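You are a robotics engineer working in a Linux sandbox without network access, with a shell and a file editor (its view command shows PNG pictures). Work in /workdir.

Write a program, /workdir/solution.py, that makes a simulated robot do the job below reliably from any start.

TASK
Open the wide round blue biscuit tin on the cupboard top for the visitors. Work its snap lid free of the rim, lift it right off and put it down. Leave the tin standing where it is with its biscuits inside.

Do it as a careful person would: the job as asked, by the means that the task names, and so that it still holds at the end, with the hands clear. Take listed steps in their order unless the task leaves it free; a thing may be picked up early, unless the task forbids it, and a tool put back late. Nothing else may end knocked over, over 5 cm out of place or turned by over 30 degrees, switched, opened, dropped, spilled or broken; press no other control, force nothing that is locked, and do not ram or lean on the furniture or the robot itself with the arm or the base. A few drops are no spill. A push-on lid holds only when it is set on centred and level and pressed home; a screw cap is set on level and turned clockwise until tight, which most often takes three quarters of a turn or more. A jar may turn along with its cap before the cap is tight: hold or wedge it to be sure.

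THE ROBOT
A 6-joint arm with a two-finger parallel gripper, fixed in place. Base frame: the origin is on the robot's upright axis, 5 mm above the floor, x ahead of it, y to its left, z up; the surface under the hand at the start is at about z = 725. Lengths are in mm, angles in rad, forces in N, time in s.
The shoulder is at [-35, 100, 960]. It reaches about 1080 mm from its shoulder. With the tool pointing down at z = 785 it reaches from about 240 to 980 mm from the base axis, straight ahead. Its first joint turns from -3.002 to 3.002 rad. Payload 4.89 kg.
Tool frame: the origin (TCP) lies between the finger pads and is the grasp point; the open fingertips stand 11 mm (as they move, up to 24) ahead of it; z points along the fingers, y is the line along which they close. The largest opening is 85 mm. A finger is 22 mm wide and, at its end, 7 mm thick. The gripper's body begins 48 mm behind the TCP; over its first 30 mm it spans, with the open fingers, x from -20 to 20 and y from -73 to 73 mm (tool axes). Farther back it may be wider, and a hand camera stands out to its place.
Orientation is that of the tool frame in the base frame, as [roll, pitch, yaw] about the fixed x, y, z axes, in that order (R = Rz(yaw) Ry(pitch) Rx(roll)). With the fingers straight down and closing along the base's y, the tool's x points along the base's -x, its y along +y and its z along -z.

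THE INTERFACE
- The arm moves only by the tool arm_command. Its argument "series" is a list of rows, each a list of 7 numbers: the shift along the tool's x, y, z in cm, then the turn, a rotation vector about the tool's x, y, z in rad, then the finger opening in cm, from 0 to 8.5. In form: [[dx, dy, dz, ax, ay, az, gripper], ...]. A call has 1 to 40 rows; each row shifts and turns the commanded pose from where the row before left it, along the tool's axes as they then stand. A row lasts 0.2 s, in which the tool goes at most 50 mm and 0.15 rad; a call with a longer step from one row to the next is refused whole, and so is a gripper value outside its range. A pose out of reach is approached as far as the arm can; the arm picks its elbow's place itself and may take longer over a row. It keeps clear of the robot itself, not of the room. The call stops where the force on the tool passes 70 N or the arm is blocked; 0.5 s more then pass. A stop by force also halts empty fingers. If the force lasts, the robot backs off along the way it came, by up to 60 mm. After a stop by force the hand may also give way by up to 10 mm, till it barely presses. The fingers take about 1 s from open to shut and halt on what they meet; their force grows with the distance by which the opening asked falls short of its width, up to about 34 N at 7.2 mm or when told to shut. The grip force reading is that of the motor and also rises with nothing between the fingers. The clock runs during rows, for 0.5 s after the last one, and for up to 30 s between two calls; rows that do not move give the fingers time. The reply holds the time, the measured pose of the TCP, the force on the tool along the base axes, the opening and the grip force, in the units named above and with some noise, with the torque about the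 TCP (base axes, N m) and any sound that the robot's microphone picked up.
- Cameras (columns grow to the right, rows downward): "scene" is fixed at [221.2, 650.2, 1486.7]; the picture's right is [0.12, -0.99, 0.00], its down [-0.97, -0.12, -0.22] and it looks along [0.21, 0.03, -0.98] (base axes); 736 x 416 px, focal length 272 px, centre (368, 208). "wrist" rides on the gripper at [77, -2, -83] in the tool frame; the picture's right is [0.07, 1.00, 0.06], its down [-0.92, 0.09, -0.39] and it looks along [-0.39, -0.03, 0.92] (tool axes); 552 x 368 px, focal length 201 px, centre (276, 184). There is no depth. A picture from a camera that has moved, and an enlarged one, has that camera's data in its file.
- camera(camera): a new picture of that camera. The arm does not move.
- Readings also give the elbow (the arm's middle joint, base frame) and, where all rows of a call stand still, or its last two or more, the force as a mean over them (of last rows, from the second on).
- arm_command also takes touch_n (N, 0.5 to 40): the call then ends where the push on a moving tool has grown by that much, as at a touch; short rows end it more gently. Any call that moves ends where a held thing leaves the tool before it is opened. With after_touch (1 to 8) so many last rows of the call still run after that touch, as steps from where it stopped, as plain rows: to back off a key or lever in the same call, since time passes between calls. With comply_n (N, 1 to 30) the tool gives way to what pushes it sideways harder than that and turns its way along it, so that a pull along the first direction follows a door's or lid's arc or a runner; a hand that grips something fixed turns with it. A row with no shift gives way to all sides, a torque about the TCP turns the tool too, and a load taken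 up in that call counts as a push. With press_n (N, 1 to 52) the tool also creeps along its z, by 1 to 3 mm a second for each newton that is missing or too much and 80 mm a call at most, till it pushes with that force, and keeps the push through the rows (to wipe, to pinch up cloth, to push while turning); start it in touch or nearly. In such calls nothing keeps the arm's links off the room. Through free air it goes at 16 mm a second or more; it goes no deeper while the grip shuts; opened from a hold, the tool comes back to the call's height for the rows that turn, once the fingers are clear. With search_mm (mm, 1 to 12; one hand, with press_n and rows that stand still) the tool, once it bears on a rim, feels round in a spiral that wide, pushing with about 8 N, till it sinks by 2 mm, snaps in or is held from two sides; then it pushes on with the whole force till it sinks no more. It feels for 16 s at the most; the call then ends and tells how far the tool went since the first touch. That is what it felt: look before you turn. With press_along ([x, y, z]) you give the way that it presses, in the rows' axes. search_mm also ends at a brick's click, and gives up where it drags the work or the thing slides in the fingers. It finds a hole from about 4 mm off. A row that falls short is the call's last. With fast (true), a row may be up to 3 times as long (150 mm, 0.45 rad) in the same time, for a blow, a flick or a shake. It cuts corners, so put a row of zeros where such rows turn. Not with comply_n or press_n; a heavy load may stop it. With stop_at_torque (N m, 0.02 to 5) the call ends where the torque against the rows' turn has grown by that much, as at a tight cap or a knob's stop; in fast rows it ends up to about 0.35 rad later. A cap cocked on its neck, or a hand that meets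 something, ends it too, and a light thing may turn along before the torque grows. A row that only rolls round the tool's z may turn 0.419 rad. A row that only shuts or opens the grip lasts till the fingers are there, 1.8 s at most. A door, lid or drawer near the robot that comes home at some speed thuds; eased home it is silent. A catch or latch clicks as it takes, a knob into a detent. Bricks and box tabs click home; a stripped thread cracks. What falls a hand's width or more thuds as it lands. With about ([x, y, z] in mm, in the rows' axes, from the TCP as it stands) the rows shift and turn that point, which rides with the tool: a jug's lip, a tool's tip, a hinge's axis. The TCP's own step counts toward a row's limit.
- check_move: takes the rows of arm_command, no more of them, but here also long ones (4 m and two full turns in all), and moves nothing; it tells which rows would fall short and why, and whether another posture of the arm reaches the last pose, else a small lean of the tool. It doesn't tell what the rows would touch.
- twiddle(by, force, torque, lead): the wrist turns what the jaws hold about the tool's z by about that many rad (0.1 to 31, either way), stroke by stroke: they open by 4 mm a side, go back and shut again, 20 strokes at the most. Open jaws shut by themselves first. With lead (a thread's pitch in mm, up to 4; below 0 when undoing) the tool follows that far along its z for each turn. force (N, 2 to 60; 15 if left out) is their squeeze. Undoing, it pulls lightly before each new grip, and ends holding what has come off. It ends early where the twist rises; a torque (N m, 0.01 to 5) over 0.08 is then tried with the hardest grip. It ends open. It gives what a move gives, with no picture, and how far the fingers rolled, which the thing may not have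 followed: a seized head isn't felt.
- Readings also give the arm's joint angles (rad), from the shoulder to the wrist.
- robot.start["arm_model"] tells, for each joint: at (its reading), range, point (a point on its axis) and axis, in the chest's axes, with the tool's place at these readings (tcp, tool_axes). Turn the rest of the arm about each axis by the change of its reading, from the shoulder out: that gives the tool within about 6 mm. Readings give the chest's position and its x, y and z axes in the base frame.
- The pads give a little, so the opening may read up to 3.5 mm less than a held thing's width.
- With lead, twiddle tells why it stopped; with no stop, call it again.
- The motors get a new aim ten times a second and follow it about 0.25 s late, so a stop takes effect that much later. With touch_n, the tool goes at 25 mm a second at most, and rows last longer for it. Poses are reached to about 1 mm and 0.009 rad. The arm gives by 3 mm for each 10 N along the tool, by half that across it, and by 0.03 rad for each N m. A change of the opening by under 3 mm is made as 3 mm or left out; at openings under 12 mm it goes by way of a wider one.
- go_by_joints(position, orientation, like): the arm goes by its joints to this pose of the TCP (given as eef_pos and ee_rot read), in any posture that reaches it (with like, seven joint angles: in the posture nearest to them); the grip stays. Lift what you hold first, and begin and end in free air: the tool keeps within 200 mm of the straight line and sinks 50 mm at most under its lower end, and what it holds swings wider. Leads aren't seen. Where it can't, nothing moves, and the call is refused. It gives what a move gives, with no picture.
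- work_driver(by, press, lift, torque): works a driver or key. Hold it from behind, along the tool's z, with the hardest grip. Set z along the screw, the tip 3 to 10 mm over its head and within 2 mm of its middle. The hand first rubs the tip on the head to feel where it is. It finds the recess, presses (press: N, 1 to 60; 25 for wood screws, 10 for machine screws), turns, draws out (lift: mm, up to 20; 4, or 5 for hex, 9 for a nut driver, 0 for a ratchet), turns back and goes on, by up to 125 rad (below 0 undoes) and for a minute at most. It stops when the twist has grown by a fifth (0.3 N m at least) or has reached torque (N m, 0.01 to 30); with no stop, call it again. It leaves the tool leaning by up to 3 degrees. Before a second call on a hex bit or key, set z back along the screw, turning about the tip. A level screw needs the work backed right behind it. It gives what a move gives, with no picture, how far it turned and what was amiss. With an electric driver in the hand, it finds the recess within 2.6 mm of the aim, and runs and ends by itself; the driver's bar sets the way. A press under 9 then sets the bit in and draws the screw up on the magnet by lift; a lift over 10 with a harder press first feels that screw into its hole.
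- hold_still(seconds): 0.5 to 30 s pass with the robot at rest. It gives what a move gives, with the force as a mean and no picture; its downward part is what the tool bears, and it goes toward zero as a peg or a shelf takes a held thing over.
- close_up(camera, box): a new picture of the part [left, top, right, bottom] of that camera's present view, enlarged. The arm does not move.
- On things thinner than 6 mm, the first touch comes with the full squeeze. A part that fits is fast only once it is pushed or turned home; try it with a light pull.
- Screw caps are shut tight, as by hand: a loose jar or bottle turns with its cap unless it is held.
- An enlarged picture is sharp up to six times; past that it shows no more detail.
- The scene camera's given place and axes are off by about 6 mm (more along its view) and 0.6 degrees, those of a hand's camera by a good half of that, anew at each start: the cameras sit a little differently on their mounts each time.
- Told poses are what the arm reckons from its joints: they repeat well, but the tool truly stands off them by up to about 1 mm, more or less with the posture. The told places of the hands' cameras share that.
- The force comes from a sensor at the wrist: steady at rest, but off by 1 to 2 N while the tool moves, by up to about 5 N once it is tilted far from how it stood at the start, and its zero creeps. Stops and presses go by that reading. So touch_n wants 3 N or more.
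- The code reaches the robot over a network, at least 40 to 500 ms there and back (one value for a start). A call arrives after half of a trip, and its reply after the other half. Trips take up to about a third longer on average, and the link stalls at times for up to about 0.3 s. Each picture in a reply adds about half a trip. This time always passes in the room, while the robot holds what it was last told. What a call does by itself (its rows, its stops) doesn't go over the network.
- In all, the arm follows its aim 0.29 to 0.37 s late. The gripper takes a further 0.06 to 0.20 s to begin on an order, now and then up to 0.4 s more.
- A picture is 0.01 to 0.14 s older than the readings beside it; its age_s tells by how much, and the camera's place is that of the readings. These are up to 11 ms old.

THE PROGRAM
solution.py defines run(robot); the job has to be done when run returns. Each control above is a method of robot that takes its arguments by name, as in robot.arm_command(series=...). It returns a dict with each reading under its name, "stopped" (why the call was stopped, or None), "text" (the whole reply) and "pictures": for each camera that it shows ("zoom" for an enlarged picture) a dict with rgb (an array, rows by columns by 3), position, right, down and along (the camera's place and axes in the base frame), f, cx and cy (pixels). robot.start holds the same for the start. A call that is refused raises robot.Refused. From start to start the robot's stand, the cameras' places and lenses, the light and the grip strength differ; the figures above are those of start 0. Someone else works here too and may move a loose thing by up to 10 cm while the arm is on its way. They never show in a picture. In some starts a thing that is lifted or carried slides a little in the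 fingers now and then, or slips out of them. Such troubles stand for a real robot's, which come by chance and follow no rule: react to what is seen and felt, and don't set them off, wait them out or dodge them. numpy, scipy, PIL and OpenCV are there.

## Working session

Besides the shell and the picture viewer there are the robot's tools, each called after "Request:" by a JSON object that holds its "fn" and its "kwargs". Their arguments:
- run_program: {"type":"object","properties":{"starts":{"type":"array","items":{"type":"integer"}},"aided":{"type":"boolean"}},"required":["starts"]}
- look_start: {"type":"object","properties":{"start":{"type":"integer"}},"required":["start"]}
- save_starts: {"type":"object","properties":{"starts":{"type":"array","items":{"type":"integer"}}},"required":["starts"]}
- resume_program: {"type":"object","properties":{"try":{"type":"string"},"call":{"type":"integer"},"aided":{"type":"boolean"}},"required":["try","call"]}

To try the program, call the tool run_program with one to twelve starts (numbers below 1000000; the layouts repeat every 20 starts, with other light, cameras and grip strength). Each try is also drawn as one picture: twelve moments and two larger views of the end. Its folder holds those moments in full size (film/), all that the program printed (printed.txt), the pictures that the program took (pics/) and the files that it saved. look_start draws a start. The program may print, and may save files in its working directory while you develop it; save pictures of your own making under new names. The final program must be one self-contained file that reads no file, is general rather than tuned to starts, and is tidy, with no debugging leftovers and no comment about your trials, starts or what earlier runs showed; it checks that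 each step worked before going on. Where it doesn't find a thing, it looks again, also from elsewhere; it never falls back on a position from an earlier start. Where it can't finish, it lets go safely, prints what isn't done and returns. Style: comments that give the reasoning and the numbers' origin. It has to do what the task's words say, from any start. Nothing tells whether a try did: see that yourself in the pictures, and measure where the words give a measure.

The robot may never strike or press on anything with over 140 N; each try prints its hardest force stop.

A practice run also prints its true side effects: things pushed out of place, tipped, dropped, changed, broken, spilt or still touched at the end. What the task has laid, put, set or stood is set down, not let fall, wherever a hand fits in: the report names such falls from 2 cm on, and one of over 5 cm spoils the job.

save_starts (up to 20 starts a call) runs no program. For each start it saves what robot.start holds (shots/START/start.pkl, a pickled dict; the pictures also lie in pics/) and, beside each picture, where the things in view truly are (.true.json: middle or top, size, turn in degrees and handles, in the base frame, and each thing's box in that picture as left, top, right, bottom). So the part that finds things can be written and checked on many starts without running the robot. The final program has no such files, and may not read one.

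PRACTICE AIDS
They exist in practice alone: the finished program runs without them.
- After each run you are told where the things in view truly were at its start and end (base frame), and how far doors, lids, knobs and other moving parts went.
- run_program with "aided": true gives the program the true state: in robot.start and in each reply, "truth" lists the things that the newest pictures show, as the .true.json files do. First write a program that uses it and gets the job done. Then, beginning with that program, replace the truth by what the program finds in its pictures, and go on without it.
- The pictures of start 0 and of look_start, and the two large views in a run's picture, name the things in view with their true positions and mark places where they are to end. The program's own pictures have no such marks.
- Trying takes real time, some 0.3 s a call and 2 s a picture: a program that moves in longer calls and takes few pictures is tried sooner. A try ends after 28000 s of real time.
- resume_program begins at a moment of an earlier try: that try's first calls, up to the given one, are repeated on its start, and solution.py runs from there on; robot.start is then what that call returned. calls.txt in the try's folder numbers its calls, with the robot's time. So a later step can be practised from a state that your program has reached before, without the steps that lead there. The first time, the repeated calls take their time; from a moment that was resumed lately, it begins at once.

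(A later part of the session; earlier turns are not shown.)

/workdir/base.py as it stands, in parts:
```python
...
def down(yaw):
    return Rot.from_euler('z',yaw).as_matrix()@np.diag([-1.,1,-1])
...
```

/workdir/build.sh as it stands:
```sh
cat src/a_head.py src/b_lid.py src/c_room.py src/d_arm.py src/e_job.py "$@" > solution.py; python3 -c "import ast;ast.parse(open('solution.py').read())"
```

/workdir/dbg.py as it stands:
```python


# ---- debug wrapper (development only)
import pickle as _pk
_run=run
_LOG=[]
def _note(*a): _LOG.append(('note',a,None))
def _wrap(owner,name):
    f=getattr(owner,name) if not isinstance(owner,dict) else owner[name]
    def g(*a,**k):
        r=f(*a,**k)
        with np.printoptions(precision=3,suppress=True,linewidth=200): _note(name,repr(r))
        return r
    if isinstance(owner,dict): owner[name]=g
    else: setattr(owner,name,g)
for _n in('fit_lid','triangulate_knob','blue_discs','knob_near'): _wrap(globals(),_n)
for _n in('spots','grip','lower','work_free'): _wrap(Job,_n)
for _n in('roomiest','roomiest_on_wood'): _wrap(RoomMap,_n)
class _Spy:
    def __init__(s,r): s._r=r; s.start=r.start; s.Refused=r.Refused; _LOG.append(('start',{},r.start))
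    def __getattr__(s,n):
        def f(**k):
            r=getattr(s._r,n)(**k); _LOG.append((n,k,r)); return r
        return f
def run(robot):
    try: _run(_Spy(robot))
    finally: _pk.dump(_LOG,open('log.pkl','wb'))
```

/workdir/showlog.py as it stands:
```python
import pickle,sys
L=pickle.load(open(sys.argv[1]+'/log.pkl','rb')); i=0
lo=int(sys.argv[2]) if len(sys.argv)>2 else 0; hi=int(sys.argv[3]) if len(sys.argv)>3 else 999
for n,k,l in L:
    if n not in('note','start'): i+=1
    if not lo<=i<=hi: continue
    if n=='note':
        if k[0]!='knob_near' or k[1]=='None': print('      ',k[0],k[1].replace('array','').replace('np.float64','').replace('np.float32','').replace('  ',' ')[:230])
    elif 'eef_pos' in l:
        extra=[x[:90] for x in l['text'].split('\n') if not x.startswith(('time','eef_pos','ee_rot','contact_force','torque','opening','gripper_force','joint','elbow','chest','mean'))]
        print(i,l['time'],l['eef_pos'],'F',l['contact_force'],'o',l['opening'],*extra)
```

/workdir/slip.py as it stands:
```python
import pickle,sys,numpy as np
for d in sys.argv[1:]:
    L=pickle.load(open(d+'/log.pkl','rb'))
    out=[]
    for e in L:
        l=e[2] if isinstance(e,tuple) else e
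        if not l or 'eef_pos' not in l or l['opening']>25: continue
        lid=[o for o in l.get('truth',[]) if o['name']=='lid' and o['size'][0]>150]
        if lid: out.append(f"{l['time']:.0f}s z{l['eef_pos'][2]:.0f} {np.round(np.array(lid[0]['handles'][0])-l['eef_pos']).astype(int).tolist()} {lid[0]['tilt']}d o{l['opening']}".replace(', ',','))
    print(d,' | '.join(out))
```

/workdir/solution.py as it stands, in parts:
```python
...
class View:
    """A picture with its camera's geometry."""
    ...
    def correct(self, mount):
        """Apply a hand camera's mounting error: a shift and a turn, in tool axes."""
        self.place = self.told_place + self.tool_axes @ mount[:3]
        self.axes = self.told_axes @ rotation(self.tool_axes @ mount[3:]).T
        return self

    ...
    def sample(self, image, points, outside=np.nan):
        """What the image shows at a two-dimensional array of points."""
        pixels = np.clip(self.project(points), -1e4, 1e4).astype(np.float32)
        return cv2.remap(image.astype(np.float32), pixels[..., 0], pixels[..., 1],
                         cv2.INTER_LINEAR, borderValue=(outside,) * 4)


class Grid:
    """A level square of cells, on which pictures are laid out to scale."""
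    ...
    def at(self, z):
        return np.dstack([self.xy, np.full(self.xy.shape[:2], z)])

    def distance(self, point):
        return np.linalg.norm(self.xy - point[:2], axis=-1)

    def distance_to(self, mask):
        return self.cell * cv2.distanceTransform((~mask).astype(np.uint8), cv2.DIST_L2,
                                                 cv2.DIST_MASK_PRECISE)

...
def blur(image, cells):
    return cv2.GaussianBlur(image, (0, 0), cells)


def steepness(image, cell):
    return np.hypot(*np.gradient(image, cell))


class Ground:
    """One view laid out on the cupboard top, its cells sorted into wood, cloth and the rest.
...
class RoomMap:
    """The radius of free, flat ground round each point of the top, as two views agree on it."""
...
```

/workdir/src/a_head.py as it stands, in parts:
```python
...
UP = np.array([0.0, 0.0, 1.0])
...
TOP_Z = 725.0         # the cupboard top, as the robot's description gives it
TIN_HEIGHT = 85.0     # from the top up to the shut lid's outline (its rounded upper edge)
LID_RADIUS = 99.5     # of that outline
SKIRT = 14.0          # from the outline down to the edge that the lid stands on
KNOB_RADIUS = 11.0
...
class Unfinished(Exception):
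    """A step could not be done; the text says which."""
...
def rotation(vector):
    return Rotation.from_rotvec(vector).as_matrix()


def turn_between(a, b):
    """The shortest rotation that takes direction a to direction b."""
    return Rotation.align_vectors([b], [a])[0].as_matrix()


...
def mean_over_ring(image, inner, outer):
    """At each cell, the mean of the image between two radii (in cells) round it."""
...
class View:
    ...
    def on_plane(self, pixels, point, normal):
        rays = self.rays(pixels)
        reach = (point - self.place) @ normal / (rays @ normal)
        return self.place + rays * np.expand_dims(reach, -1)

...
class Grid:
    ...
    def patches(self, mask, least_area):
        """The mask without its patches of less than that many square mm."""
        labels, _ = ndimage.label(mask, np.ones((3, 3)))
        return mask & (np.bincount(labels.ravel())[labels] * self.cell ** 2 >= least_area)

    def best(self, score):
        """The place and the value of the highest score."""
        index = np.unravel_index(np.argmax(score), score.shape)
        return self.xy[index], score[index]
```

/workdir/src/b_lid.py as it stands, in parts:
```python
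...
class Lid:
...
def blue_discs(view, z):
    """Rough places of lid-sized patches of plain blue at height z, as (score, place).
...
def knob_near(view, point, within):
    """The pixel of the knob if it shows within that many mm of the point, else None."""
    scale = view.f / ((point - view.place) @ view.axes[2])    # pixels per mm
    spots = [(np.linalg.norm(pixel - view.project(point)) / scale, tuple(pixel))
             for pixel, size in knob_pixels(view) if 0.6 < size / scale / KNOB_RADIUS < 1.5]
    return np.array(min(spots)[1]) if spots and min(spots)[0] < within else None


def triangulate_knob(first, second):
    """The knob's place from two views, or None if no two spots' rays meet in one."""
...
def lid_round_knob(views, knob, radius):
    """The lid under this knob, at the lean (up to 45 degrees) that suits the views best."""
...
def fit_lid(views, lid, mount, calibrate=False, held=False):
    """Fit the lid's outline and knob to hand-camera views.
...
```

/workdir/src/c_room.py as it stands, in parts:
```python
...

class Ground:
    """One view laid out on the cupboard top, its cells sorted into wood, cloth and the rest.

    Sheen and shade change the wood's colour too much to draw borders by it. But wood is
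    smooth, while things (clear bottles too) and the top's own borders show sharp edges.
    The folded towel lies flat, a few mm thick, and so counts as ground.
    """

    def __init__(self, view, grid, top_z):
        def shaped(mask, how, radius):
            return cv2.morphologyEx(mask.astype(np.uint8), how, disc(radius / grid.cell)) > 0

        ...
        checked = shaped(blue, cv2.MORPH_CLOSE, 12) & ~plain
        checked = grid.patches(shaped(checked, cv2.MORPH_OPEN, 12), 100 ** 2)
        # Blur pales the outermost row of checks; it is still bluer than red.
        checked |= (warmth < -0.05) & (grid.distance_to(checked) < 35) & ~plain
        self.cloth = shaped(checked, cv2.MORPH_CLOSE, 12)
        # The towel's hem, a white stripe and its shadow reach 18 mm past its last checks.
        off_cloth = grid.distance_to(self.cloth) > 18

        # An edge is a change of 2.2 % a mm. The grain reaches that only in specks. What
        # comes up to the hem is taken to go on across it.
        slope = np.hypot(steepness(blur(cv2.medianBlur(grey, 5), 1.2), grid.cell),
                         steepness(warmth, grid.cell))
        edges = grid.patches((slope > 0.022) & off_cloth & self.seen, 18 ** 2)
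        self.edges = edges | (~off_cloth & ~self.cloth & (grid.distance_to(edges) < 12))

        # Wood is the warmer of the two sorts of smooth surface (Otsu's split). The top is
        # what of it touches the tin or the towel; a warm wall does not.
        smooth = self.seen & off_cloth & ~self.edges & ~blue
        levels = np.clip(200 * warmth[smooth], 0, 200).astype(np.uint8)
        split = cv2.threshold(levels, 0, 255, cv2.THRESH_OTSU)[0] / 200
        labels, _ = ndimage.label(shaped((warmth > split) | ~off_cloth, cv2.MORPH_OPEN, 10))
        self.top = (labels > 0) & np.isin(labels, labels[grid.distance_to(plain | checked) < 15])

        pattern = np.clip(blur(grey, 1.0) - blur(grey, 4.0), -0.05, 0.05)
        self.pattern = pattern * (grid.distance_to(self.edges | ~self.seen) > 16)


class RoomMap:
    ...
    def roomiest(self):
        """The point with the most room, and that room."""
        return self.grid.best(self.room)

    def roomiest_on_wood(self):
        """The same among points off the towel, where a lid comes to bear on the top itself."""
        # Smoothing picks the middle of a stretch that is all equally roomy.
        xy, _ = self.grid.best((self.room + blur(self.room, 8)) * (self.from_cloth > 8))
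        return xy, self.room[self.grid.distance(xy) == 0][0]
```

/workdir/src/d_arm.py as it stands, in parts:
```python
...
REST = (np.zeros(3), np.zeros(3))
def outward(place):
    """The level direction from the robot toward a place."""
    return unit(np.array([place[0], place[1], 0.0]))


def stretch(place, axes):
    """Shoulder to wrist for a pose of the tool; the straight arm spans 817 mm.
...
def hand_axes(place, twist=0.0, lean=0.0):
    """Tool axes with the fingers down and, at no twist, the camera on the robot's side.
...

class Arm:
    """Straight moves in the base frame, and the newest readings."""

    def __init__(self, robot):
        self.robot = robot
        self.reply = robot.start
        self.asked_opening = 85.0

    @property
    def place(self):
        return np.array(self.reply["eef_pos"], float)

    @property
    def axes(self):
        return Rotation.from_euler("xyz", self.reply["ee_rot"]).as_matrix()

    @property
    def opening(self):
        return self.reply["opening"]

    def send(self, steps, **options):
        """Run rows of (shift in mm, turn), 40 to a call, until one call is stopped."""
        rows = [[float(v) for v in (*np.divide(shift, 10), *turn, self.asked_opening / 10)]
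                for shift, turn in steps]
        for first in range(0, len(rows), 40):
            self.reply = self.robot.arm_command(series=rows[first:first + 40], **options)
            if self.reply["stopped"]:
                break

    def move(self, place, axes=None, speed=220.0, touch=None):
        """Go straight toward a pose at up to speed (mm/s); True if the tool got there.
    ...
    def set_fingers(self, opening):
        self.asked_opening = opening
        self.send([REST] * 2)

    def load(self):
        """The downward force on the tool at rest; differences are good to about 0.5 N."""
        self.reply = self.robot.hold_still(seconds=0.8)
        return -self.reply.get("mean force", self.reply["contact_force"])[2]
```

```bash
cd /workdir && python3 - <<'E'
import pickle,glob,numpy as np,os
for d in sorted(glob.glob('runs/00[3-7]*')):
    fs=glob.glob(d+'/*.pkl')
    if not fs: continue
    L=pickle.load(open(fs[0],'rb'))
    if not isinstance(L,dict): print(d,type(L)); continue
    out=[]
    for k,l in L.items():
        if not isinstance(l,dict) or 'eef_pos' not in l or l['opening']>25: continue
        lid=[o for o in l.get('truth',[]) if o['name']=='lid' and o['size'][0]>150]
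        if lid: out.append((l['time'],lid[0]['handles'][0][2]-l['eef_pos'][2],lid[0]['tilt'],l['eef_pos'][2]))
    if out:
        keep=[out[0]]
        for o in out[1:-1]:
            if abs(o[1]-keep[-1][1])>1.3: keep.append(o)
        keep.append(out[-1])
        print(d,' | '.join(f'{t-out[0][0]:.0f}s z{z:.0f} {dz:.1f} {tl}d' for t,dz,tl,z in keep))
E
```

```text
runs/006_start2 0s z844 -14.9 0d | 35s z776 -14.0 2d
runs/007_start10 0s z840 -14.5 0d | 31s z773 -14.9 2d
runs/007_start11 0s z840 -14.6 0d | 14s z1020 -17.0 7d | 33s z782 -17.5 6d
runs/007_start12 0s z835 -14.1 0d | 12s z1016 -15.7 2d | 31s z769 -15.7 2d
runs/007_start13 0s z854 -15.4 0d | 30s z790 -16.0 3d
runs/007_start14 0s z850 -15.3 0d | 13s z1031 -16.9 2d | 32s z784 -16.1 2d
runs/007_start15 0s z848 -14.4 0d | 30s z780 -14.3 2d
runs/007_start3 0s z853 -13.8 0d | 14s z1033 -16.9 3d | 33s z790 -17.5 3d
runs/007_start4 0s z839 -15.3 0d | 34s z772 -14.5 2d
runs/007_start6 0s z846 -14.4 0d | 35s z779 -14.6 2d
runs/007_start7 0s z848 -14.5 0d | 24s z823 -15.3 10d
runs/007_start8 0s z853 -15.3 0d | 31s z785 -15.3 2d
runs/007_start9 0s z848 -15.1 0d | 33s z780 -14.4 2d
```

```bash
cd /workdir && sh build.sh && cat > t5.py <<'E'
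import pickle,glob,re,sys,numpy as np,time
import solution as S
from scipy.spatial.transform import Rotation
for d in sorted(glob.glob('runs/00[89]*')):
    L=pickle.load(open(d+'/log.pkl','rb'))
    fits=[k[1] for n,k,l in L if n=='note' and k[0]=='fit_lid']
    if not fits: continue
    mount=np.array(eval(re.findall(r'array\((\[[^\]]*\])\)',fits[-1])[-1]))
    views=[];axes=None;T={}
    for n,k,l in L:
        if l is None: continue
        if 'ee_rot' in l: axes=Rotation.from_euler('xyz',l['ee_rot']).as_matrix()
        for o in l.get('truth',[]): T.setdefault(o['name'],o)
        if n=='camera': views.append(S.View(l['pictures']['wrist'],axes).correct(mount))
    tin=T['biscuit tin']; top=tin['foot_top_z'][0]; a=np.radians(tin['yaw']+90); R=np.array([[np.cos(a),-np.sin(a)],[np.sin(a),np.cos(a)]])
    out=[]
    for i in (3,5,7):
        t=time.process_time(); m=S.RoomMap(views[i],views[i+1],top); t=time.process_time()-t
        for f in (m.roomiest_on_wood,m.roomiest):
            xy,r=f(); out.append(f"{np.round((xy-T['tea towel']['centre'][:2])@R).astype(int).tolist()}:{r:.0f}")
    print(d,*out,round(t,1))
E
python3 t5.py
```

```text
runs/008_start7 [171, -56]:116 [85, -39]:137 [172, -56]:118 [97, -42]:133 [170, -54]:118 [91, -41]:134 0.2
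runs/009_start17 [178, -55]:116 [149, -52]:116 [173, -55]:115 [173, -55]:115 [178, -56]:116 [114, -47]:125 0.2
runs/009_start18 [170, -58]:116 [96, -44]:131 [171, -57]:116 [93, -41]:132 [171, -57]:118 [81, -37]:137 0.2
runs/009_start19 [173, -57]:116 [87, -39]:136 [172, -58]:118 [96, -42]:132 [172, -58]:118 [96, -44]:132 0.2
runs/009_start20 [173, -59]:118 [141, -54]:120 [173, -58]:118 [175, -58]:118 [170, -59]:118 [118, -50]:125 0.2
runs/009_start25 [172, -57]:117 [133, -51]:121 [171, -54]:118 [151, -54]:120 [172, -56]:118 [109, -45]:128 0.2
runs/009_start34 [177, -76]:96 [73, -32]:142 [173, -56]:118 [61, -28]:146 [171, -55]:118 [67, -29]:143 0.2
```

```bash
cd /workdir && cat > t6.py <<'E'
import pickle,glob,re,sys,numpy as np,time,cv2
import solution as S
from scipy.spatial.transform import Rotation
from PIL import Image
def load(d):
    L=pickle.load(open(d+'/log.pkl','rb'))
    fits=[k[1] for n,k,l in L if n=='note' and k[0]=='fit_lid']
    mount=np.array(eval(re.findall(r'array\((\[[^\]]*\])\)',fits[-1])[-1]))
    views=[];axes=None;T={}
    for n,k,l in L:
        if l is None: continue
        if 'ee_rot' in l: axes=Rotation.from_euler('xyz',l['ee_rot']).as_matrix()
        for o in l.get('truth',[]): T.setdefault(o['name'],o)
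        if n=='camera': views.append(S.View(l['pictures']['wrist'],axes).correct(mount))
    return views,T
if __name__=='__main__':
    ims=[]
    for a in sys.argv[1:]:
        d,i=a.split(':'); i=int(i); views,T=load(d); top=T['biscuit tin']['foot_top_z'][0]
        grid=S.Grid(views[i].place,560,2.0); row=[]
        for v in views[i:i+2]:
            g=S.Ground(v,grid,top); im=np.nan_to_num(v.sample(v.rgb,grid.at(top))).astype(np.uint8).copy()
            im[g.edges]=(255,0,0); im[g.cloth&~cv2.erode(g.cloth.astype(np.uint8),np.ones((3,3))).astype(bool)]=(0,255,0)
            row.append(im[130:460,130:460])
        ims.append(np.hstack(row))
    im=np.vstack(ims); Image.fromarray(im).resize((im.shape[1]*2,im.shape[0]*2)).save('v.png')
E
python3 t6.py runs/009_start34:3 runs/009_start17:5
```

```text
(no output)
```

View /workdir/v.png

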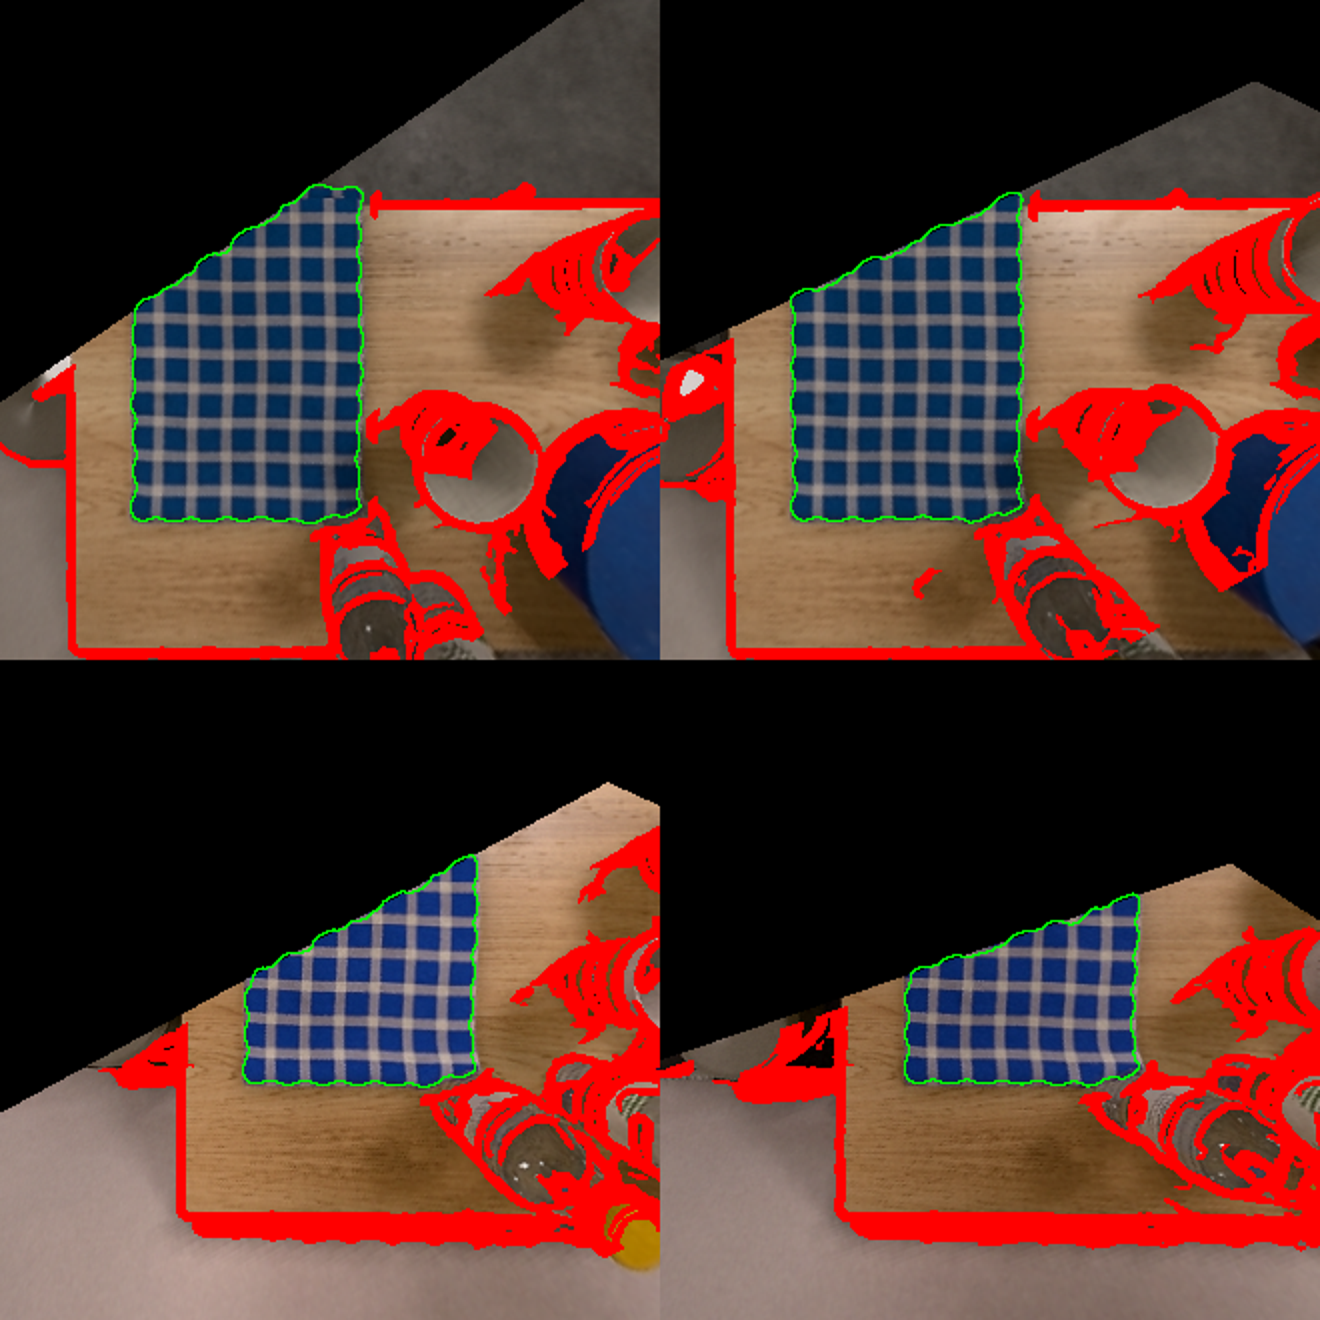

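```bash
cd /workdir && cat > t7.py <<'E'
import glob,numpy as np,cv2
import solution as S
from t6 import load
from scipy import ndimage
rec=[]
old=S.np.hypot
for d in sorted(glob.glob('runs/00[89]*')):
    try: views,T=load(d)
    except IndexError: continue
    tin=T['biscuit tin']; top=tin['foot_top_z'][0]; a=np.radians(tin['yaw']+90); R=np.array([[np.cos(a),-np.sin(a)],[np.sin(a),np.cos(a)]])
    spot=T['tea towel']['centre'][:2]+R@[173,-57]; out=[]
    for v in views[3:9]:
        grid=S.Grid(v.place,560,2.0); g=S.Ground(v,grid,top)
        rgb=v.sample(v.rgb,grid.at(top)); c=np.log(np.nan_to_num(rgb)+8); grey=c.mean(2); w=S.blur(cv2.medianBlur(c[...,0]-c[...,2],5),1.2)
        slope=np.hypot(S.steepness(S.blur(cv2.medianBlur(grey,5),1.2),2),S.steepness(w,2))
        off=grid.distance_to(g.cloth)>18
        free=(grid.distance(spot)<105)&off&g.seen
        lab,n=ndimage.label(g.edges,np.ones((3,3)))
        near=[i for i in range(1,n+1) if 108<grid.distance(spot)[lab==i].min()<140]
        out.append(f"{slope[free].max():.3f}/{min([slope[lab==i].max() for i in near]+[9]):.3f}")
    print(d,*out)
E
python3 t7.py
```

```text
runs/008_start7 0.034/0.251 0.030/0.305 0.032/0.276 0.036/0.346 0.034/0.302 0.031/0.311
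runs/009_start17 0.026/0.331 0.034/0.347 0.036/0.362 0.034/0.361 0.038/0.322 0.034/0.346
runs/009_start18 0.025/0.131 0.030/0.262 0.034/0.285 0.037/0.289 0.027/0.204 0.031/0.216
runs/009_start19 0.027/0.116 0.033/0.226 0.029/0.236 0.030/0.331 0.028/0.105 0.029/0.311
runs/009_start20 0.026/0.293 0.026/0.279 0.028/0.316 0.032/0.317 0.028/0.304 0.027/0.302
runs/009_start25 0.027/0.286 0.026/0.343 0.030/0.348 0.025/0.348 0.027/0.334 0.029/0.340
runs/009_start34 0.025/0.173 0.032/0.209 0.031/0.245 0.033/0.329 0.028/0.326 0.030/0.340
```

```bash
cd /workdir && python3 - <<'E'
s=open('src/c_room.py').read()
old=s[s.index("        # An edge is a change of 2.2"):s.index("        self.edges = edges |")]
new='''        # An edge is a change of 2.2 % a mm that somewhere along it grows to 6 %: grain and
        # shadows stay under 4. What comes up to the hem is taken to go on across it.
        slope = np.hypot(steepness(blur(cv2.medianBlur(grey, 5), 1.2), grid.cell),
                         steepness(warmth, grid.cell))
        edges = joined_to((slope > 0.022) & off_cloth & self.seen, slope > 0.06)
        edges = grid.patches(edges, 18 ** 2)
'''
s=s.replace(old,new)
old=s[s.index("        labels, _ = ndimage.label(shaped((warmth"):s.index("\n        pattern = np.clip")]
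new='''        self.top = joined_to(shaped((warmth > split) | ~off_cloth, cv2.MORPH_OPEN, 10),
                             grid.distance_to(plain | checked) < 15)
'''
s=s.replace(old,new)
s=s.replace('''class Ground:''','''def joined_to(mask, seeds):
    """Those patches of the mask that hold a seed."""
    labels, _ = ndimage.label(mask, np.ones((3, 3)))
    return mask & np.isin(labels, labels[seeds])


class Ground:''')
open('src/c_room.py','w').write(s)
E
sh build.sh; python3 t5.py
cat > src/e_job.py <<'E'
# ------------------------------------------------------------------- the job

LOOK_HEIGHT = 355.0   # TCP over the top when looking: the tips clear the bottles by 120 mm
CARRY_HEIGHT = 285.0  # lid over the top: bottles of 216 mm, the skirt, and 55 mm for a sag
NEAREST = 500.0       # from the base axis; inside of 460 mm the elbow may meet the robot's body
ROUND_KNOB = 40.0     # finger opening that passes the knob with 9 mm a side
TOUCH_HEIGHT = 26.7   # TCP over the outline when, so opened, the tips meet the lid's face
TIP_GAP = 3.0         # left under the tips, which come 1.5 mm further forward as they shut
LID_LOAD = 3.0        # N; the lid alone weighs about 1.4, so more means that the tin hangs on
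SPARE_ROOM = 10.0     # round a lid on the map, whose edges are drawn some 7 mm too wide


class Slipped(Exception):
    """The lid has left the fingers."""


class Job:
    def __init__(self, robot):
        self.robot = robot
        self.arm = Arm(robot)
        self.mount = np.zeros(6)    # the hand camera's mounting error
        self.top_z = TOP_Z
        self.radius = LID_RADIUS
        self.tin = None             # the shut lid's centre, once it has been touched
        self.opened = False         # whether the lid has been out of its seat
        self.in_hand = None         # the held lid, in the tool's frame
        self.empty_load = 0.0       # the force sensor's zero, taken just before gripping

    def run(self):
        lid = self.locate_lid(self.find_tin())
        # The held lid hides all that is under it, so its place is chosen just before gripping.
        spots = self.find_spots()
        for _ in range(5):
            if self.grip(lid):
                try:
                    self.work_free()
                    self.check_result(self.put_down(spots))
                    return
                except Slipped:
                    print("The lid slipped out of the fingers; looking for it again.")
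            lid = self.locate_lid(self.find_knob_near(self.arm.place))
        raise Unfinished("the knob could not be gripped and kept hold of")

    # -- moving and looking

    def go(self, place, axes=None, speed=220.0):
        """A move through free air, which has to arrive; it is not tried again against a push."""
        for _ in range(2):
            arrived = self.arm.move(place, axes, speed)
            self.check_hold()
            if arrived:
                return
            if self.arm.met_something:
                break
        raise Unfinished("the arm was stopped or fell short on its way")

    def rise(self):
        """Take the empty hand straight up to where nothing is in its way, and open it."""
        place = np.array([*self.arm.place[:2], self.top_z + LOOK_HEIGHT])
        if self.arm.place[2] < place[2] - 20:
            self.go(place, within_reach(place, self.arm.axes))
        self.arm.asked_opening = 85.0

    def hover(self, xy, lean=0.0):
        """Bring the empty hand high over a point, or as near to that as the body allows."""
        self.rise()
        place = max(np.hypot(*xy[:2]), NEAREST) * outward(xy) + (self.top_z + LOOK_HEIGHT) * UP
        self.go(place, hand_axes(place, lean=lean))

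    def look(self):
        picture = self.robot.camera(camera="wrist")["pictures"]["wrist"]
        return View(picture, self.arm.axes).correct(self.mount)

    def look_from(self, xy, lean=0.0):
        self.hover(xy, lean)
        return self.look()

    def look_twice(self, xy, lean=0.0):
        """Two views from 90 mm apart, over a point."""
        aside = 45 * np.cross(UP, outward(xy))[:2]
        return [self.look_from(xy[:2] + side * aside, lean) for side in (1, -1)]

    # -- finding the tin and a place for its lid

    def find_tin(self):
        """The rough place of the tin's knob.

        The scene camera only tells which way to look first, as it also sees the robot's
        blue caps. The hand looks that way from 600 mm out, short of the wall, and goes
        further only to what it has seen itself. Failing that, it scans the robot's front.
        """
        lid_z = TOP_Z + TIN_HEIGHT
        scene = View(self.robot.start["pictures"]["scene"])
        hints = [place for _, place in blue_discs(scene, lid_z) if place[0] > 0]
        x, y, _ = (hints + [self.arm.place])[0]
        if np.hypot(*self.arm.place[:2]) < NEAREST:
            self.hover(self.arm.place)    # out from the body before swinging round it
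        for turn in (0.0, 0.5, 1.0, 0.25, -0.5, -1.0):
            bearing = np.clip(np.arctan2(y, x) + turn, -1.0, np.pi / 2)
            view = self.look_from(600 * np.array([np.cos(bearing), np.sin(bearing)]), lean=0.4)
            for _, place in blue_discs(view, lid_z):
                knob = triangulate_knob(*self.look_twice(place - 40 * outward(place)))
                if knob is not None:
                    return knob
        raise Unfinished("the blue tin was not found")

    def find_knob_near(self, place):
        """Look for the knob round where it was last known, then from nearer and to both sides."""
        out = outward(place)
        aside = np.cross(UP, out)
        for offset in (-40 * out, -160 * out, -200 * out - 130 * aside, -200 * out + 130 * aside):
            knob = triangulate_knob(*self.look_twice(place + offset))
            if knob is not None and knob[2] > self.top_z:
                return knob
        raise Unfinished("the lid's knob is nowhere to be seen on the cupboard")

    def locate_lid(self, knob):
        """The exact pose of the lid with this knob; it is followed if someone moves it."""
        for _ in range(4):
            lid = self.measure_lid(knob)
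            if lid is not None and self.tin is None:
                lid = self.feel_height(lid)
            if lid is not None:
                if not self.opened:
                    self.tin = lid.centre
                return lid
            knob = self.find_knob_near(knob)
        raise Unfinished("the lid could not be made out from close by")

    def measure_lid(self, knob):
        """The lid's pose from close by, or None if it is not (or did not stay) there.

        The first time, the hand turns through 100 degrees between the views. The camera's
        mounting error turns with it while the lid does not, which tells the two apart.
        The hand stays within the lid's outline, where nothing else can stand.
        """
        first_time = self.tin is None
        views = [self.look_from(knob)]
        pixel = knob_near(views[0], knob, 20)
        if pixel is None:
            return None
        knob = views[0].on_plane(pixel, knob, UP)
        close = knob + 95 * UP
        for twist in (-1.8, -0.9, 0.0) if first_time else (-0.9, 0.0):
            self.descend_to(close, hand_axes(close, twist))
            views.append(self.look())
            if knob_near(views[-1], knob, 20) is None:
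                return None
        lid = lid_round_knob(views, knob, self.radius)
        lid, mount, share = fit_lid(views, lid, self.mount, calibrate=first_time)
        if share < (0.6 if first_time else 0.3):
            return None
        self.mount, self.radius = mount, lid.radius
        return lid

    def descend_to(self, place, axes, speed=220.0):
        """Reach a pose among the things on the top from straight above."""
        if np.linalg.norm((self.arm.place - place)[:2]) > 15:
            self.rise()
            above = np.array([*place[:2], self.top_z + LOOK_HEIGHT])
            self.go(above, hand_axes(above))
        self.go(place, axes, speed)

    def straddle(self, lid):
        """Bring the half open fingertips round the knob, 16 mm short of the lid's face.

        Returns where the TCP will be as they touch that face, or None if the knob has
        gone or something is in the way.
        """
        # The lean that the top of the lift needs is taken now, so that the lid stays level.
        lifted = np.array([*lid.centre[:2], self.top_z + CARRY_HEIGHT + TOUCH_HEIGHT + TIP_GAP])
        axes = turn_between(UP, lid.normal) @ hand_axes(lifted)
        # Leaning, the pads still have to meet the knob's head, 15 mm ahead of the TCP,
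        # and one corner of the 22 mm wide tips comes lower.
        sine = np.linalg.norm(np.cross(axes[:, 2], lid.normal))
        corner = 11 * sine - 7 * (1 - np.sqrt(1 - sine ** 2))
        touching = lid.centre + (TOUCH_HEIGHT - 15 + corner) * lid.normal - 15 * axes[:, 2]

        self.descend_to(touching + 85 * lid.normal, axes)
        self.arm.asked_opening = ROUND_KNOB
        self.go(touching + 40 * lid.normal, axes, speed=100)
        if knob_near(self.look(), lid.knob, 4) is None:
            return None
        arrived = self.arm.move(touching + 16 * lid.normal, axes, speed=25, touch=4)
        return touching if arrived else None

    def feel_height(self, lid):
        """The lid at its height by touch, or None if it is not met.

        No turn of the hand shows the camera's error along the tool (up to 10 mm);
        a light touch on the shut lid does.
        """
        touching = self.straddle(lid)
        if touching is None or self.arm.move(touching - 14 * lid.normal, speed=5, touch=3):
            return None
        error = (self.arm.place - touching)[2]
        self.mount[2] -= error
        self.top_z = lid.centre[2] + error - TIN_HEIGHT * lid.radius / LID_RADIUS
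        self.go(self.arm.place + 30 * UP, speed=60)
        return replace(lid, centre=lid.centre + error * UP)

    def find_spots(self):
        """Places for the lid, best first: where it bears on the wood, then the roomiest.

        The hand looks along the top to either side of the tin, from a quarter nearer so as
        to stay off the wall, and then from over the widest gap that it has seen.
        """
        for turn in (-0.3, 0.3, -0.6, 0.0):
            views = self.look_twice(0.75 * rotation(turn * UP) @ self.tin, lean=0.2)
            afar = RoomMap(*views, self.top_z)
            gap, room = afar.roomiest()
            # From afar, tall things hide part of a gap; so one that looks too small may do.
            if room < 0.8 * self.radius:
                continue
            maps = [RoomMap(*self.look_twice(gap, lean=0.1), self.top_z), afar]
            spots = []
            for xy, room in [m.roomiest_on_wood() for m in maps] + [m.roomiest() for m in maps]:
                if room >= self.radius + SPARE_ROOM and all(
                        np.linalg.norm(xy - other) > 30 for other in spots):
                    spots.append(xy)
            if spots:
                return spots
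        raise Unfinished("there is no room to put the lid down, so it was left on")

    # -- taking the lid off

    def grip(self, lid):
        """Take the knob between the fingertips; True if it is held."""
        arm = self.arm
        touching = self.straddle(lid)
        if touching is None:
            return False
        arm.move(touching + TIP_GAP * lid.normal, speed=10, touch=3)
        self.empty_load = arm.load()
        arm.set_fingers(2 * KNOB_RADIUS + 5)    # close in first, so the pads don't strike it
        arm.set_fingers(0.0)
        if not self.knob_between_fingers():
            arm.set_fingers(ROUND_KNOB)
            return False
        self.hold(lid)
        return True

    def knob_between_fingers(self):
        return 1.2 * KNOB_RADIUS < self.arm.opening < 2.6 * KNOB_RADIUS

    def hold(self, lid):
        axes = self.arm.axes
        self.in_hand = Lid((lid.centre - self.arm.place) @ axes, lid.normal @ axes, lid.radius)

    @property
    def held(self):
        """The held lid, in the base frame."""
        lid, axes = self.in_hand, self.arm.axes
        return Lid(self.arm.place + axes @ lid.centre, axes @ lid.normal, lid.radius)

    def check_hold(self):
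        if self.in_hand is not None and not self.knob_between_fingers():
            self.in_hand = None
            self.arm.set_fingers(ROUND_KNOB)
            raise Slipped

    def look_at_held(self):
        """See how the lid sits in the fingers now: the round knob lets it swivel."""
        lid, _, share = fit_lid([self.look()], self.held, self.mount, held=True)
        if share > 0.3:    # the fingers hide a quarter, and blue behind it some more
            self.hold(lid)
        else:
            self.arm.send([REST] * 3)
            self.check_hold()

    def work_free(self):
        """Pull the lid out of its snap and clear of the rim, with the tin staying down.

        A pull of 6 mm parts the snap against the tin's own weight. If the tin comes along
        instead, it is set back, the lid is rocked in its seat, and the next pull is brisker.
        """
        arm = self.arm
        seat, axes, normal = arm.place, arm.axes, self.held.normal
        self.opened = True
        for speed in (5, 15, 30, 60):
            arm.move(seat + 6 * normal, axes, speed)
            if arm.load() - self.empty_load < LID_LOAD:
                # Slowly while the skirt still overlaps the rim, and weigh once more above it.
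                arm.move(seat + (SKIRT + 6) * normal, axes, speed=15)
                load = arm.load() - self.empty_load
                self.check_hold()
                if load < LID_LOAD:
                    return
            self.check_hold()
            arm.move(seat, axes, speed=10)
            for axis in ([1, 0, 0], [-1, 0, 0], [0, 1, 0], [0, -1, 0], [0, 0, 0]):
                arm.move(seat, axes @ rotation(0.03 * np.array(axis)), speed=10)
        raise Unfinished("the lid does not come out of its snap without lifting the tin")

    # -- putting the lid down

    def pose_for_lid(self, xy, height):
        """The tool's pose that has the held lid level, its outline that high over the top."""
        centre = np.array([xy[0], xy[1], self.top_z + height])
        axes = turn_between(self.held.normal, UP) @ self.arm.axes
        axes = within_reach(centre - axes @ self.in_hand.centre, axes)
        return centre - axes @ self.in_hand.centre, axes

    def carry_to(self, xy):
        """Take the held lid straight up, and then over everything to above a point."""
        for over in (self.held.centre, xy):
            self.go(*self.pose_for_lid(over, CARRY_HEIGHT), speed=130)
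            self.look_at_held()

    def lower(self, xy, height):
        """Lower the lid by feel until it is borne; True if that is at the height expected.

        It goes down in stages, with a look after each. A lid that has swivelled is set
        level again; one that is stopped or tips twice in a stage has something under it.
        """
        above = CARRY_HEIGHT
        for level in np.linspace(CARRY_HEIGHT, height + 25, 5)[1:]:
            for _ in range(2):
                arrived = self.arm.move(*self.pose_for_lid(xy, level), speed=25, touch=4)
                self.check_hold()
                self.look_at_held()
                if arrived and self.held.tilt < 0.06:
                    break
                self.go(*self.pose_for_lid(xy, above), speed=60)
                self.look_at_held()
            else:
                return False
            above = level
        for _ in range(3):
            borne = not self.arm.move(*self.pose_for_lid(xy, height - 10), speed=10, touch=5)
            self.check_hold()
            self.look_at_held()
            # The towel under it adds up to 6 mm, and the heights are good to about 4.
            if borne and self.held.centre[2] < self.top_z + height + 11:
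                return True
            self.go(*self.pose_for_lid(xy, above), speed=40)
            self.look_at_held()
        return False

    def put_down(self, spots):
        """Set the lid down at the first spot that is still free; returns it as it lies."""
        for spot in spots:
            self.carry_to(spot)
            if self.lower(spot, SKIRT):
                lid = self.held
                self.let_go()
                return lid
        raise Unfinished("no place was free for the lid")

    def let_go(self):
        """Open just past the knob, so that no fingertip scrapes the lid, and draw back."""
        self.in_hand = None
        self.arm.set_fingers(2 * KNOB_RADIUS + 12)
        self.go(self.arm.place + 30 * UP, speed=60)
        self.rise()

    def check_result(self, lid):
        """See that the tin stands open in its place, and that the lid lies where it was left."""
        view = self.look_from(self.tin)
        grid = Grid(self.tin, 200, 2.0)
        mouth = grid.at(self.tin[2])
        if view.sample(view.blue, mouth, outside=0)[grid.distance(self.tin) < 70].mean() > 0.5:
            raise Unfinished("the tin still looks shut")
        edges = steepness(view.sample(view.blueness, mouth, outside=0), grid.cell)
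        r = self.radius / grid.cell
        rim, _ = grid.best(mean_over_ring(np.sqrt(edges), r - 2, r + 1))
        if np.linalg.norm(rim - self.tin[:2]) > 20:
            raise Unfinished("the lid is off and set down, but the tin is not seen in its place")
        # This look comes last, as it also takes the hand away from over the biscuits.
        if knob_near(self.look_from(lid.centre), lid.knob, 20) is None:
            raise Unfinished("the lid is off, but is not seen where it was set down")
        print("The tin stands open in its place, and its lid lies on the cupboard top.")

    def give_up(self):
        """Leave things safe: a lid still held goes back onto the tin, and the hand goes up."""
        if self.in_hand is not None:
            if np.linalg.norm(self.held.centre - self.tin) > 10:
                self.carry_to(self.tin)
                self.lower(self.tin, self.tin[2] - self.top_z)
            self.let_go()
        self.rise()


def run(robot):
    job = Job(robot)
    try:
        job.run()
    except (Unfinished, robot.Refused) as trouble:
        print(f"Not done: {trouble}.")
        try:
            job.give_up()
        except (Unfinished, Slipped, robot.Refused):
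            print("The hand could not be cleared either, and stays where it is.")
E
python3 - <<'E'
s=open('src/d_arm.py').read()
s=s.replace('''class Arm:''','''def within_reach(place, axes):
    """These tool axes if the arm reaches the place with them, else ones with which it does."""
    return axes if stretch(place, axes) < 810 else hand_axes(place)


class Arm:''')
s=s.replace('''    def send(self''','''    @property
    def met_something(self):
        # At rest in free air the sensor reads 5 N at the most.
        return ("force" in str(self.reply["stopped"])
                or np.linalg.norm(self.reply["contact_force"]) > 10)

    def send(self''')
open('src/d_arm.py','w').write(s)
E
sed -i "s/('spots','grip'/('find_spots','grip'/" dbg.py; sh build.sh dbg.py
```

```text
runs/008_start7 [171, -56]:116 [85, -39]:137 [172, -56]:118 [97, -42]:133 [170, -54]:118 [91, -41]:134 0.2
runs/009_start17 [178, -55]:116 [149, -52]:116 [173, -55]:115 [173, -55]:115 [178, -56]:116 [114, -47]:125 0.2
runs/009_start18 [170, -58]:116 [96, -44]:131 [171, -57]:116 [93, -41]:132 [171, -57]:118 [81, -37]:137 0.2
runs/009_start19 [173, -57]:116 [87, -39]:136 [172, -58]:118 [96, -42]:132 [172, -58]:118 [96, -44]:132 0.2
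runs/009_start20 [173, -59]:118 [141, -54]:120 [173, -58]:118 [175, -58]:118 [170, -59]:118 [118, -50]:125 0.2
runs/009_start25 [172, -57]:117 [133, -51]:121 [171, -54]:118 [151, -54]:120 [172, -56]:118 [109, -45]:128 0.2
runs/009_start34 [175, -56]:118 [73, -32]:142 [173, -56]:118 [61, -28]:146 [171, -55]:118 [67, -29]:143 0.2
```

Request:
{"fn": "run_program", "kwargs": {"starts": [16,31], "aided": true}}

```text
start 16: the program ran to its end; ended at 131 s after 65 calls; force stops 0; side effects: none; picture: runs/011_start16/film.png
truly, at the start (base frame, mm): biscuit tin middle [521.0, 657.0, 773.0], turned -86.0 degrees; paper cup middle [273.0, 575.0, 786.0], turned -135.0 degrees; paper cup middle [354.0, 472.0, 786.0], turned -18.0 degrees
truly, at the end (base frame, mm): biscuit tin middle [521.0, 657.0, 773.0], turned -86.0 degrees; lid middle [557.0, 384.0, 940.0], turned -126.0 degrees; lid middle [628.0, 454.0, 940.0], turned -101.0 degrees; water bottle middle [557.0, 384.0, 837.0], turned -126.0 degrees; lid middle [566.0, 223.0, 751.0], turned -86.0 degrees; water bottle middle [628.0, 454.0, 837.0], turned -101.0 degrees; tea towel middle [389.0, 271.0, 733.0], its own corners [[214.0, 370.0, 729.0], [216.0, 366.0, 732.0], [223.0, 367.0, 734.0], [227.0, 368.0, 736.0]], 25% lying open; paper cup middle [354.0, 472.0, 786.0], turned -18.0 degrees
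The tin stands open in its place, and its lid lies on the cupboard top.

start 31: the program ran to its end; ended at 129 s after 64 calls; force stops 0; side effects: none; picture: runs/011_start31/film.png
truly, at the start (base frame, mm): biscuit tin middle [504.0, 678.0, 767.0], turned -85.0 degrees
truly, at the end (base frame, mm): biscuit tin middle [504.0, 679.0, 767.0], turned -85.0 degrees; lid middle [543.0, 406.0, 935.0], turned -125.0 degrees; lid middle [596.0, 482.0, 935.0], turned -7.0 degrees; water bottle middle [543.0, 406.0, 831.0], turned -125.0 degrees; lid middle [558.0, 248.0, 745.0], turned -85.0 degrees; water bottle middle [596.0, 482.0, 831.0], turned -7.0 degrees; tea towel middle [377.0, 289.0, 727.0], its own corners [[201.0, 387.0, 722.0], [203.0, 383.0, 725.0], [210.0, 385.0, 729.0], [215.0, 385.0, 731.0]], 26% lying open; paper cup middle [446.0, 516.0, 781.0], turned 18.0 degrees
The tin stands open in its place, and its lid lies on the cupboard top.
```

```bash
cd /workdir && python3 summ.py runs/011_*; python3 slip.py runs/011_*; python3 showlog.py runs/011_start31 | cut -c1-150
```

```text
== runs/011_start16 t 130.4 calls 66 The tin stands open in its place, and its lid lies on the cupboard top.
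  rooms :[539, 224], 119 _on_:[565, 224], 120 _on_:[565, 224], 118 :[459, 242], 144 :[539, 224], 119
  shares [0.91, 0.65, 0.61, 0.58, 0.64, 0.62, 0.59, 0.58] heard [(40, 'heard: pop')]
  things {'paper cup': 3, 'water bottle': 2} late []
  tin [521.0, 657.0, 773.0] [196.0, 196.0, 85.0] [730.0, 815.0] lid end [566.0, 223.0, 751.0] tilt 2 max tilt 2 clear 28 water bottle
== runs/011_start31 t 128.3 calls 65 The tin stands open in its place, and its lid lies on the cupboard top.
  rooms :[573, 262], 100 _on_:[556, 248], 117 _on_:[573, 262], 100 :[556, 248], 117 :[573, 262], 100
  shares [0.89, 0.65, 0.62, 0.6, 0.63, 0.62, 0.56, 0.53] heard [(40, 'heard: pop')]
  things {'paper cup': 3, 'water bottle': 2} late []
  tin [504.0, 678.0, 767.0] [196.0, 196.0, 85.0] [725.0, 810.0] lid end [558.0, 248.0, 745.0] tilt 2 max tilt 2 clear 26 water bottle
runs/011_start16 76s z844 [1,0,-14] 0d o20.8 | 79s z850 [1,0,-14] 0d o20.8 | 80s z850 [1,0,-14] 0d o20.8 | 82s z864 [0,0,-14] 0d o20.8 | 84s z864 [0,0,-14] 0d o20.8 | 87s z1044 [0,1,-14] 0d o20.8 | 94s z1043 [1,1,-14] 0d o20.8 | 98s z983 [0,1,-14] 0d o20.8 | 102s z922 [0,0,-14] 0d o20.8 | 106s z860 [0,0,-14] 0d o20.8 | 110s z799 [1,1,-14] 0d o20.8 | 114s z776 [1,0,-13] 2d o20.8
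runs/011_start31 73s z841 [0,0,-16] 0d o21.1 | 76s z846 [0,-1,-15] 0d o21.1 | 77s z846 [0,-1,-16] 0d o21.1 | 80s z861 [0,0,-16] 0d o21.1 | 81s z861 [0,0,-16] 0d o21.1 | 84s z1042 [0,-1,-16] 0d o21.1 | 92s z1043 [-1,-1,-15] 0d o21.1 | 96s z980 [0,-1,-16] 0d o21.1 | 100s z918 [0,-1,-16] 0d o21.1 | 104s z858 [0,0,-16] 0d o21.1 | 108s z795 [0,-1,-15] 0d o21.1 | 112s z772 [0,-1,-15] 2d o20.9
0 0.0 [-80.5, 590.5, 1052.6] F [0.0, 0.0, 0.0] o 85.2
       blue_discs [(1.100000023841858, ([500., 675., 810.]))]
1 1.6 [-80.5, 590.4, 1080.1] F [-0.1, -0.1, -0.5] o 85.2
2 6.2 [357.4, 482.0, 1079.9] F [-1.2, -0.5, 0.9] o 85.2
       blue_discs [(1.0569881200790405, ([500., 690., 810.]))]
4 9.4 [439.3, 684.4, 1080.0] F [0.1, -0.5, -0.1] o 85.2
6 11.7 [512.7, 631.0, 1080.2] F [0.1, -0.3, -0.4] o 85.2
       triangulate_knob ([503.61 , 683.918, 823.72 ])
8 13.6 [503.5, 683.7, 1080.0] F [0.4, -0.4, -0.1] o 85.2
10 19.4 [503.8, 684.0, 918.8] F [0.7, -0.1, 0.4] o 85.2
12 23.1 [503.7, 684.2, 918.8] F [0.3, -0.2, -0.3] o 85.2
14 26.8 [504.2, 684.0, 919.1] F [0.6, -0.1, -0.2] o 85.2
       fit_lid (Lid(centre=([504.172, 679.306, 812.1 ]), normal=([ 0.  , -0.002, 1.  ]), radius=(99.03909548995998)), ([ 1.37 , -1.681, -0.785, 0.005,
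16 29.0 [503.2, 678.8, 923.8] F [0.5, 0.0, -0.4] o 85.2
17 31.0 [504.8, 679.3, 878.4] F [-0.4, -0.1, 0.5] o 40.1
19 33.6 [504.0, 679.8, 855.0] F [0.3, 0.2, 0.0] o 40.1
20 38.5 [504.1, 679.4, 837.3] F [0.3, -0.1, 0.5] o 40.1 stopped in row 21: the force on the tool changed by as much as was asked; the commanded po
21 40.5 [503.7, 679.2, 867.2] F [0.2, 0.0, -0.6] o 40.1
22 43.4 [504.1, 679.8, 1081.2] F [0.1, -0.5, -0.8] o 40.1
23 46.6 [485.5, 411.1, 1081.8] F [-0.2, 0.1, 0.3] o 85.2
25 49.0 [538.3, 338.6, 1081.4] F [-0.2, 0.1, 0.0] o 85.2
       roomiest (([573.177, 262.837]), (100.17984))
27 51.1 [554.3, 303.7, 1080.7] F [-0.1, 0.2, 0.1] o 85.2
29 53.8 [591.5, 221.7, 1081.0] F [-0.2, 0.0, 0.0] o 85.2
       roomiest_on_wood (([556.587, 248.208]), (117.047))
       roomiest_on_wood (([573.177, 262.837]), (100.17984))
       roomiest (([556.587, 248.208]), (117.047))
       roomiest (([573.177, 262.837]), (100.17984))
       find_spots [([556.587, 248.208])]
31 59.0 [504.8, 679.1, 1079.0] F [0.6, -0.2, 0.0] o 85.2
32 61.5 [503.2, 679.5, 922.7] F [0.1, 0.0, 0.1] o 85.2
33 63.6 [504.0, 678.8, 877.1] F [0.4, -0.2, 0.0] o 40.3
35 66.2 [504.2, 679.5, 853.1] F [0.0, 0.1, 0.0] o 40.3
36 68.9 [504.3, 679.5, 840.9] F [0.7, 0.1, -0.3] o 40.3
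37 70.4 [504.2, 679.6, 840.9] F [0.4, -0.1, -0.2] o 40.3
38 71.8 [504.2, 679.6, 840.9] F [0.4, 0.1, -0.1] o 27.6
39 73.4 [504.3, 679.5, 841.0] F [0.9, -0.2, 0.1] o 21.1
       grip True
40 75.8 [504.5, 679.6, 846.3] F [0.2, -0.5, -1.4] o 21.1 heard: pop
41 77.3 [504.5, 679.6, 846.3] F [0.1, -0.4, -1.3] o 21.1
42 79.6 [504.3, 679.4, 860.9] F [0.4, -0.2, -1.6] o 21.1
43 81.1 [504.3, 679.4, 860.8] F [0.4, -0.3, -1.5] o 21.1
       work_free None
44 84.5 [504.6, 680.1, 1041.7] F [0.2, -0.3, -1.7] o 21.1
       fit_lid (Lid(centre=([ 503.973, 679.915, 1010.814]), normal=([-0.002, -0.004, 1.  ]), radius=(99.03909548995998)), ([ 1.37 , -1.681, 0.715, 0.0
46 91.5 [557.6, 248.4, 1043.2] F [0.4, 0.0, -1.2] o 21.1
       fit_lid (Lid(centre=([ 557.206, 248.078, 1012.596]), normal=([-0.002, 0.004, 1.  ]), radius=(99.03909548995998)), ([ 1.37 , -1.681, 0.715, 0.00
48 95.6 [557.0, 248.7, 979.9] F [0.5, -0.8, -1.1] o 21.1
       fit_lid (Lid(centre=([556.365, 248.478, 948.98 ]), normal=([-0.  , 0.004, 1.  ]), radius=(99.03909548995998)), ([ 1.37 , -1.681, 0.715, 0.005, 
50 99.8 [557.2, 248.8, 918.5] F [-0.1, -0.5, -1.1] o 21.1
       fit_lid (Lid(centre=([556.565, 248.554, 887.871]), normal=([ 0.007, -0.004, 1.  ]), radius=(99.03909548995998)), ([ 1.37 , -1.681, 0.715, 0.005
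52 103.9 [557.0, 248.3, 857.7] F [0.3, -0.5, -1.1] o 21.1
       fit_lid (Lid(centre=([556.592, 248.061, 826.953]), normal=([-0.  , 0.003, 1.  ]), radius=(99.03909548995998)), ([ 1.37 , -1.681, 0.715, 0.005, 
54 108.0 [557.5, 248.6, 795.0] F [0.0, -0.4, -0.8] o 21.1
       fit_lid (Lid(centre=([557.294, 248.376, 764.591]), normal=([-0.005, -0.001, 1.  ]), radius=(99.03909548995998)), ([ 1.37 , -1.681, 0.715, 0.005
56 112.1 [558.5, 248.3, 772.4] F [1.2, -0.8, 0.9] o 20.9 stopped in row 15: the force on the tool changed by as much as was asked; the commanded po
       fit_lid (Lid(centre=([557.778, 248.543, 742.279]), normal=([ 0.015, -0.027, 1.  ]), radius=(99.03909548995998)), ([ 1.37 , -1.681, 0.715, 0.005
       lower True
58 113.9 [557.8, 248.9, 772.4] F [0.4, -0.5, 0.0] o 34.1
59 115.9 [557.9, 249.1, 801.9] F [-0.1, -0.7, -0.5] o 34.1
60 119.2 [557.8, 247.2, 1081.6] F [0.2, 0.0, -0.2] o 34.1
61 123.6 [504.2, 680.0, 1082.2] F [0.3, -0.5, 0.1] o 85.2
63 128.3 [557.0, 248.3, 1081.5] F [0.0, -0.1, -0.2] o 85.2
```

```bash
cd /workdir && python3 t6.py runs/011_start31:8 runs/011_start16:8
```

```text
(no output)
```

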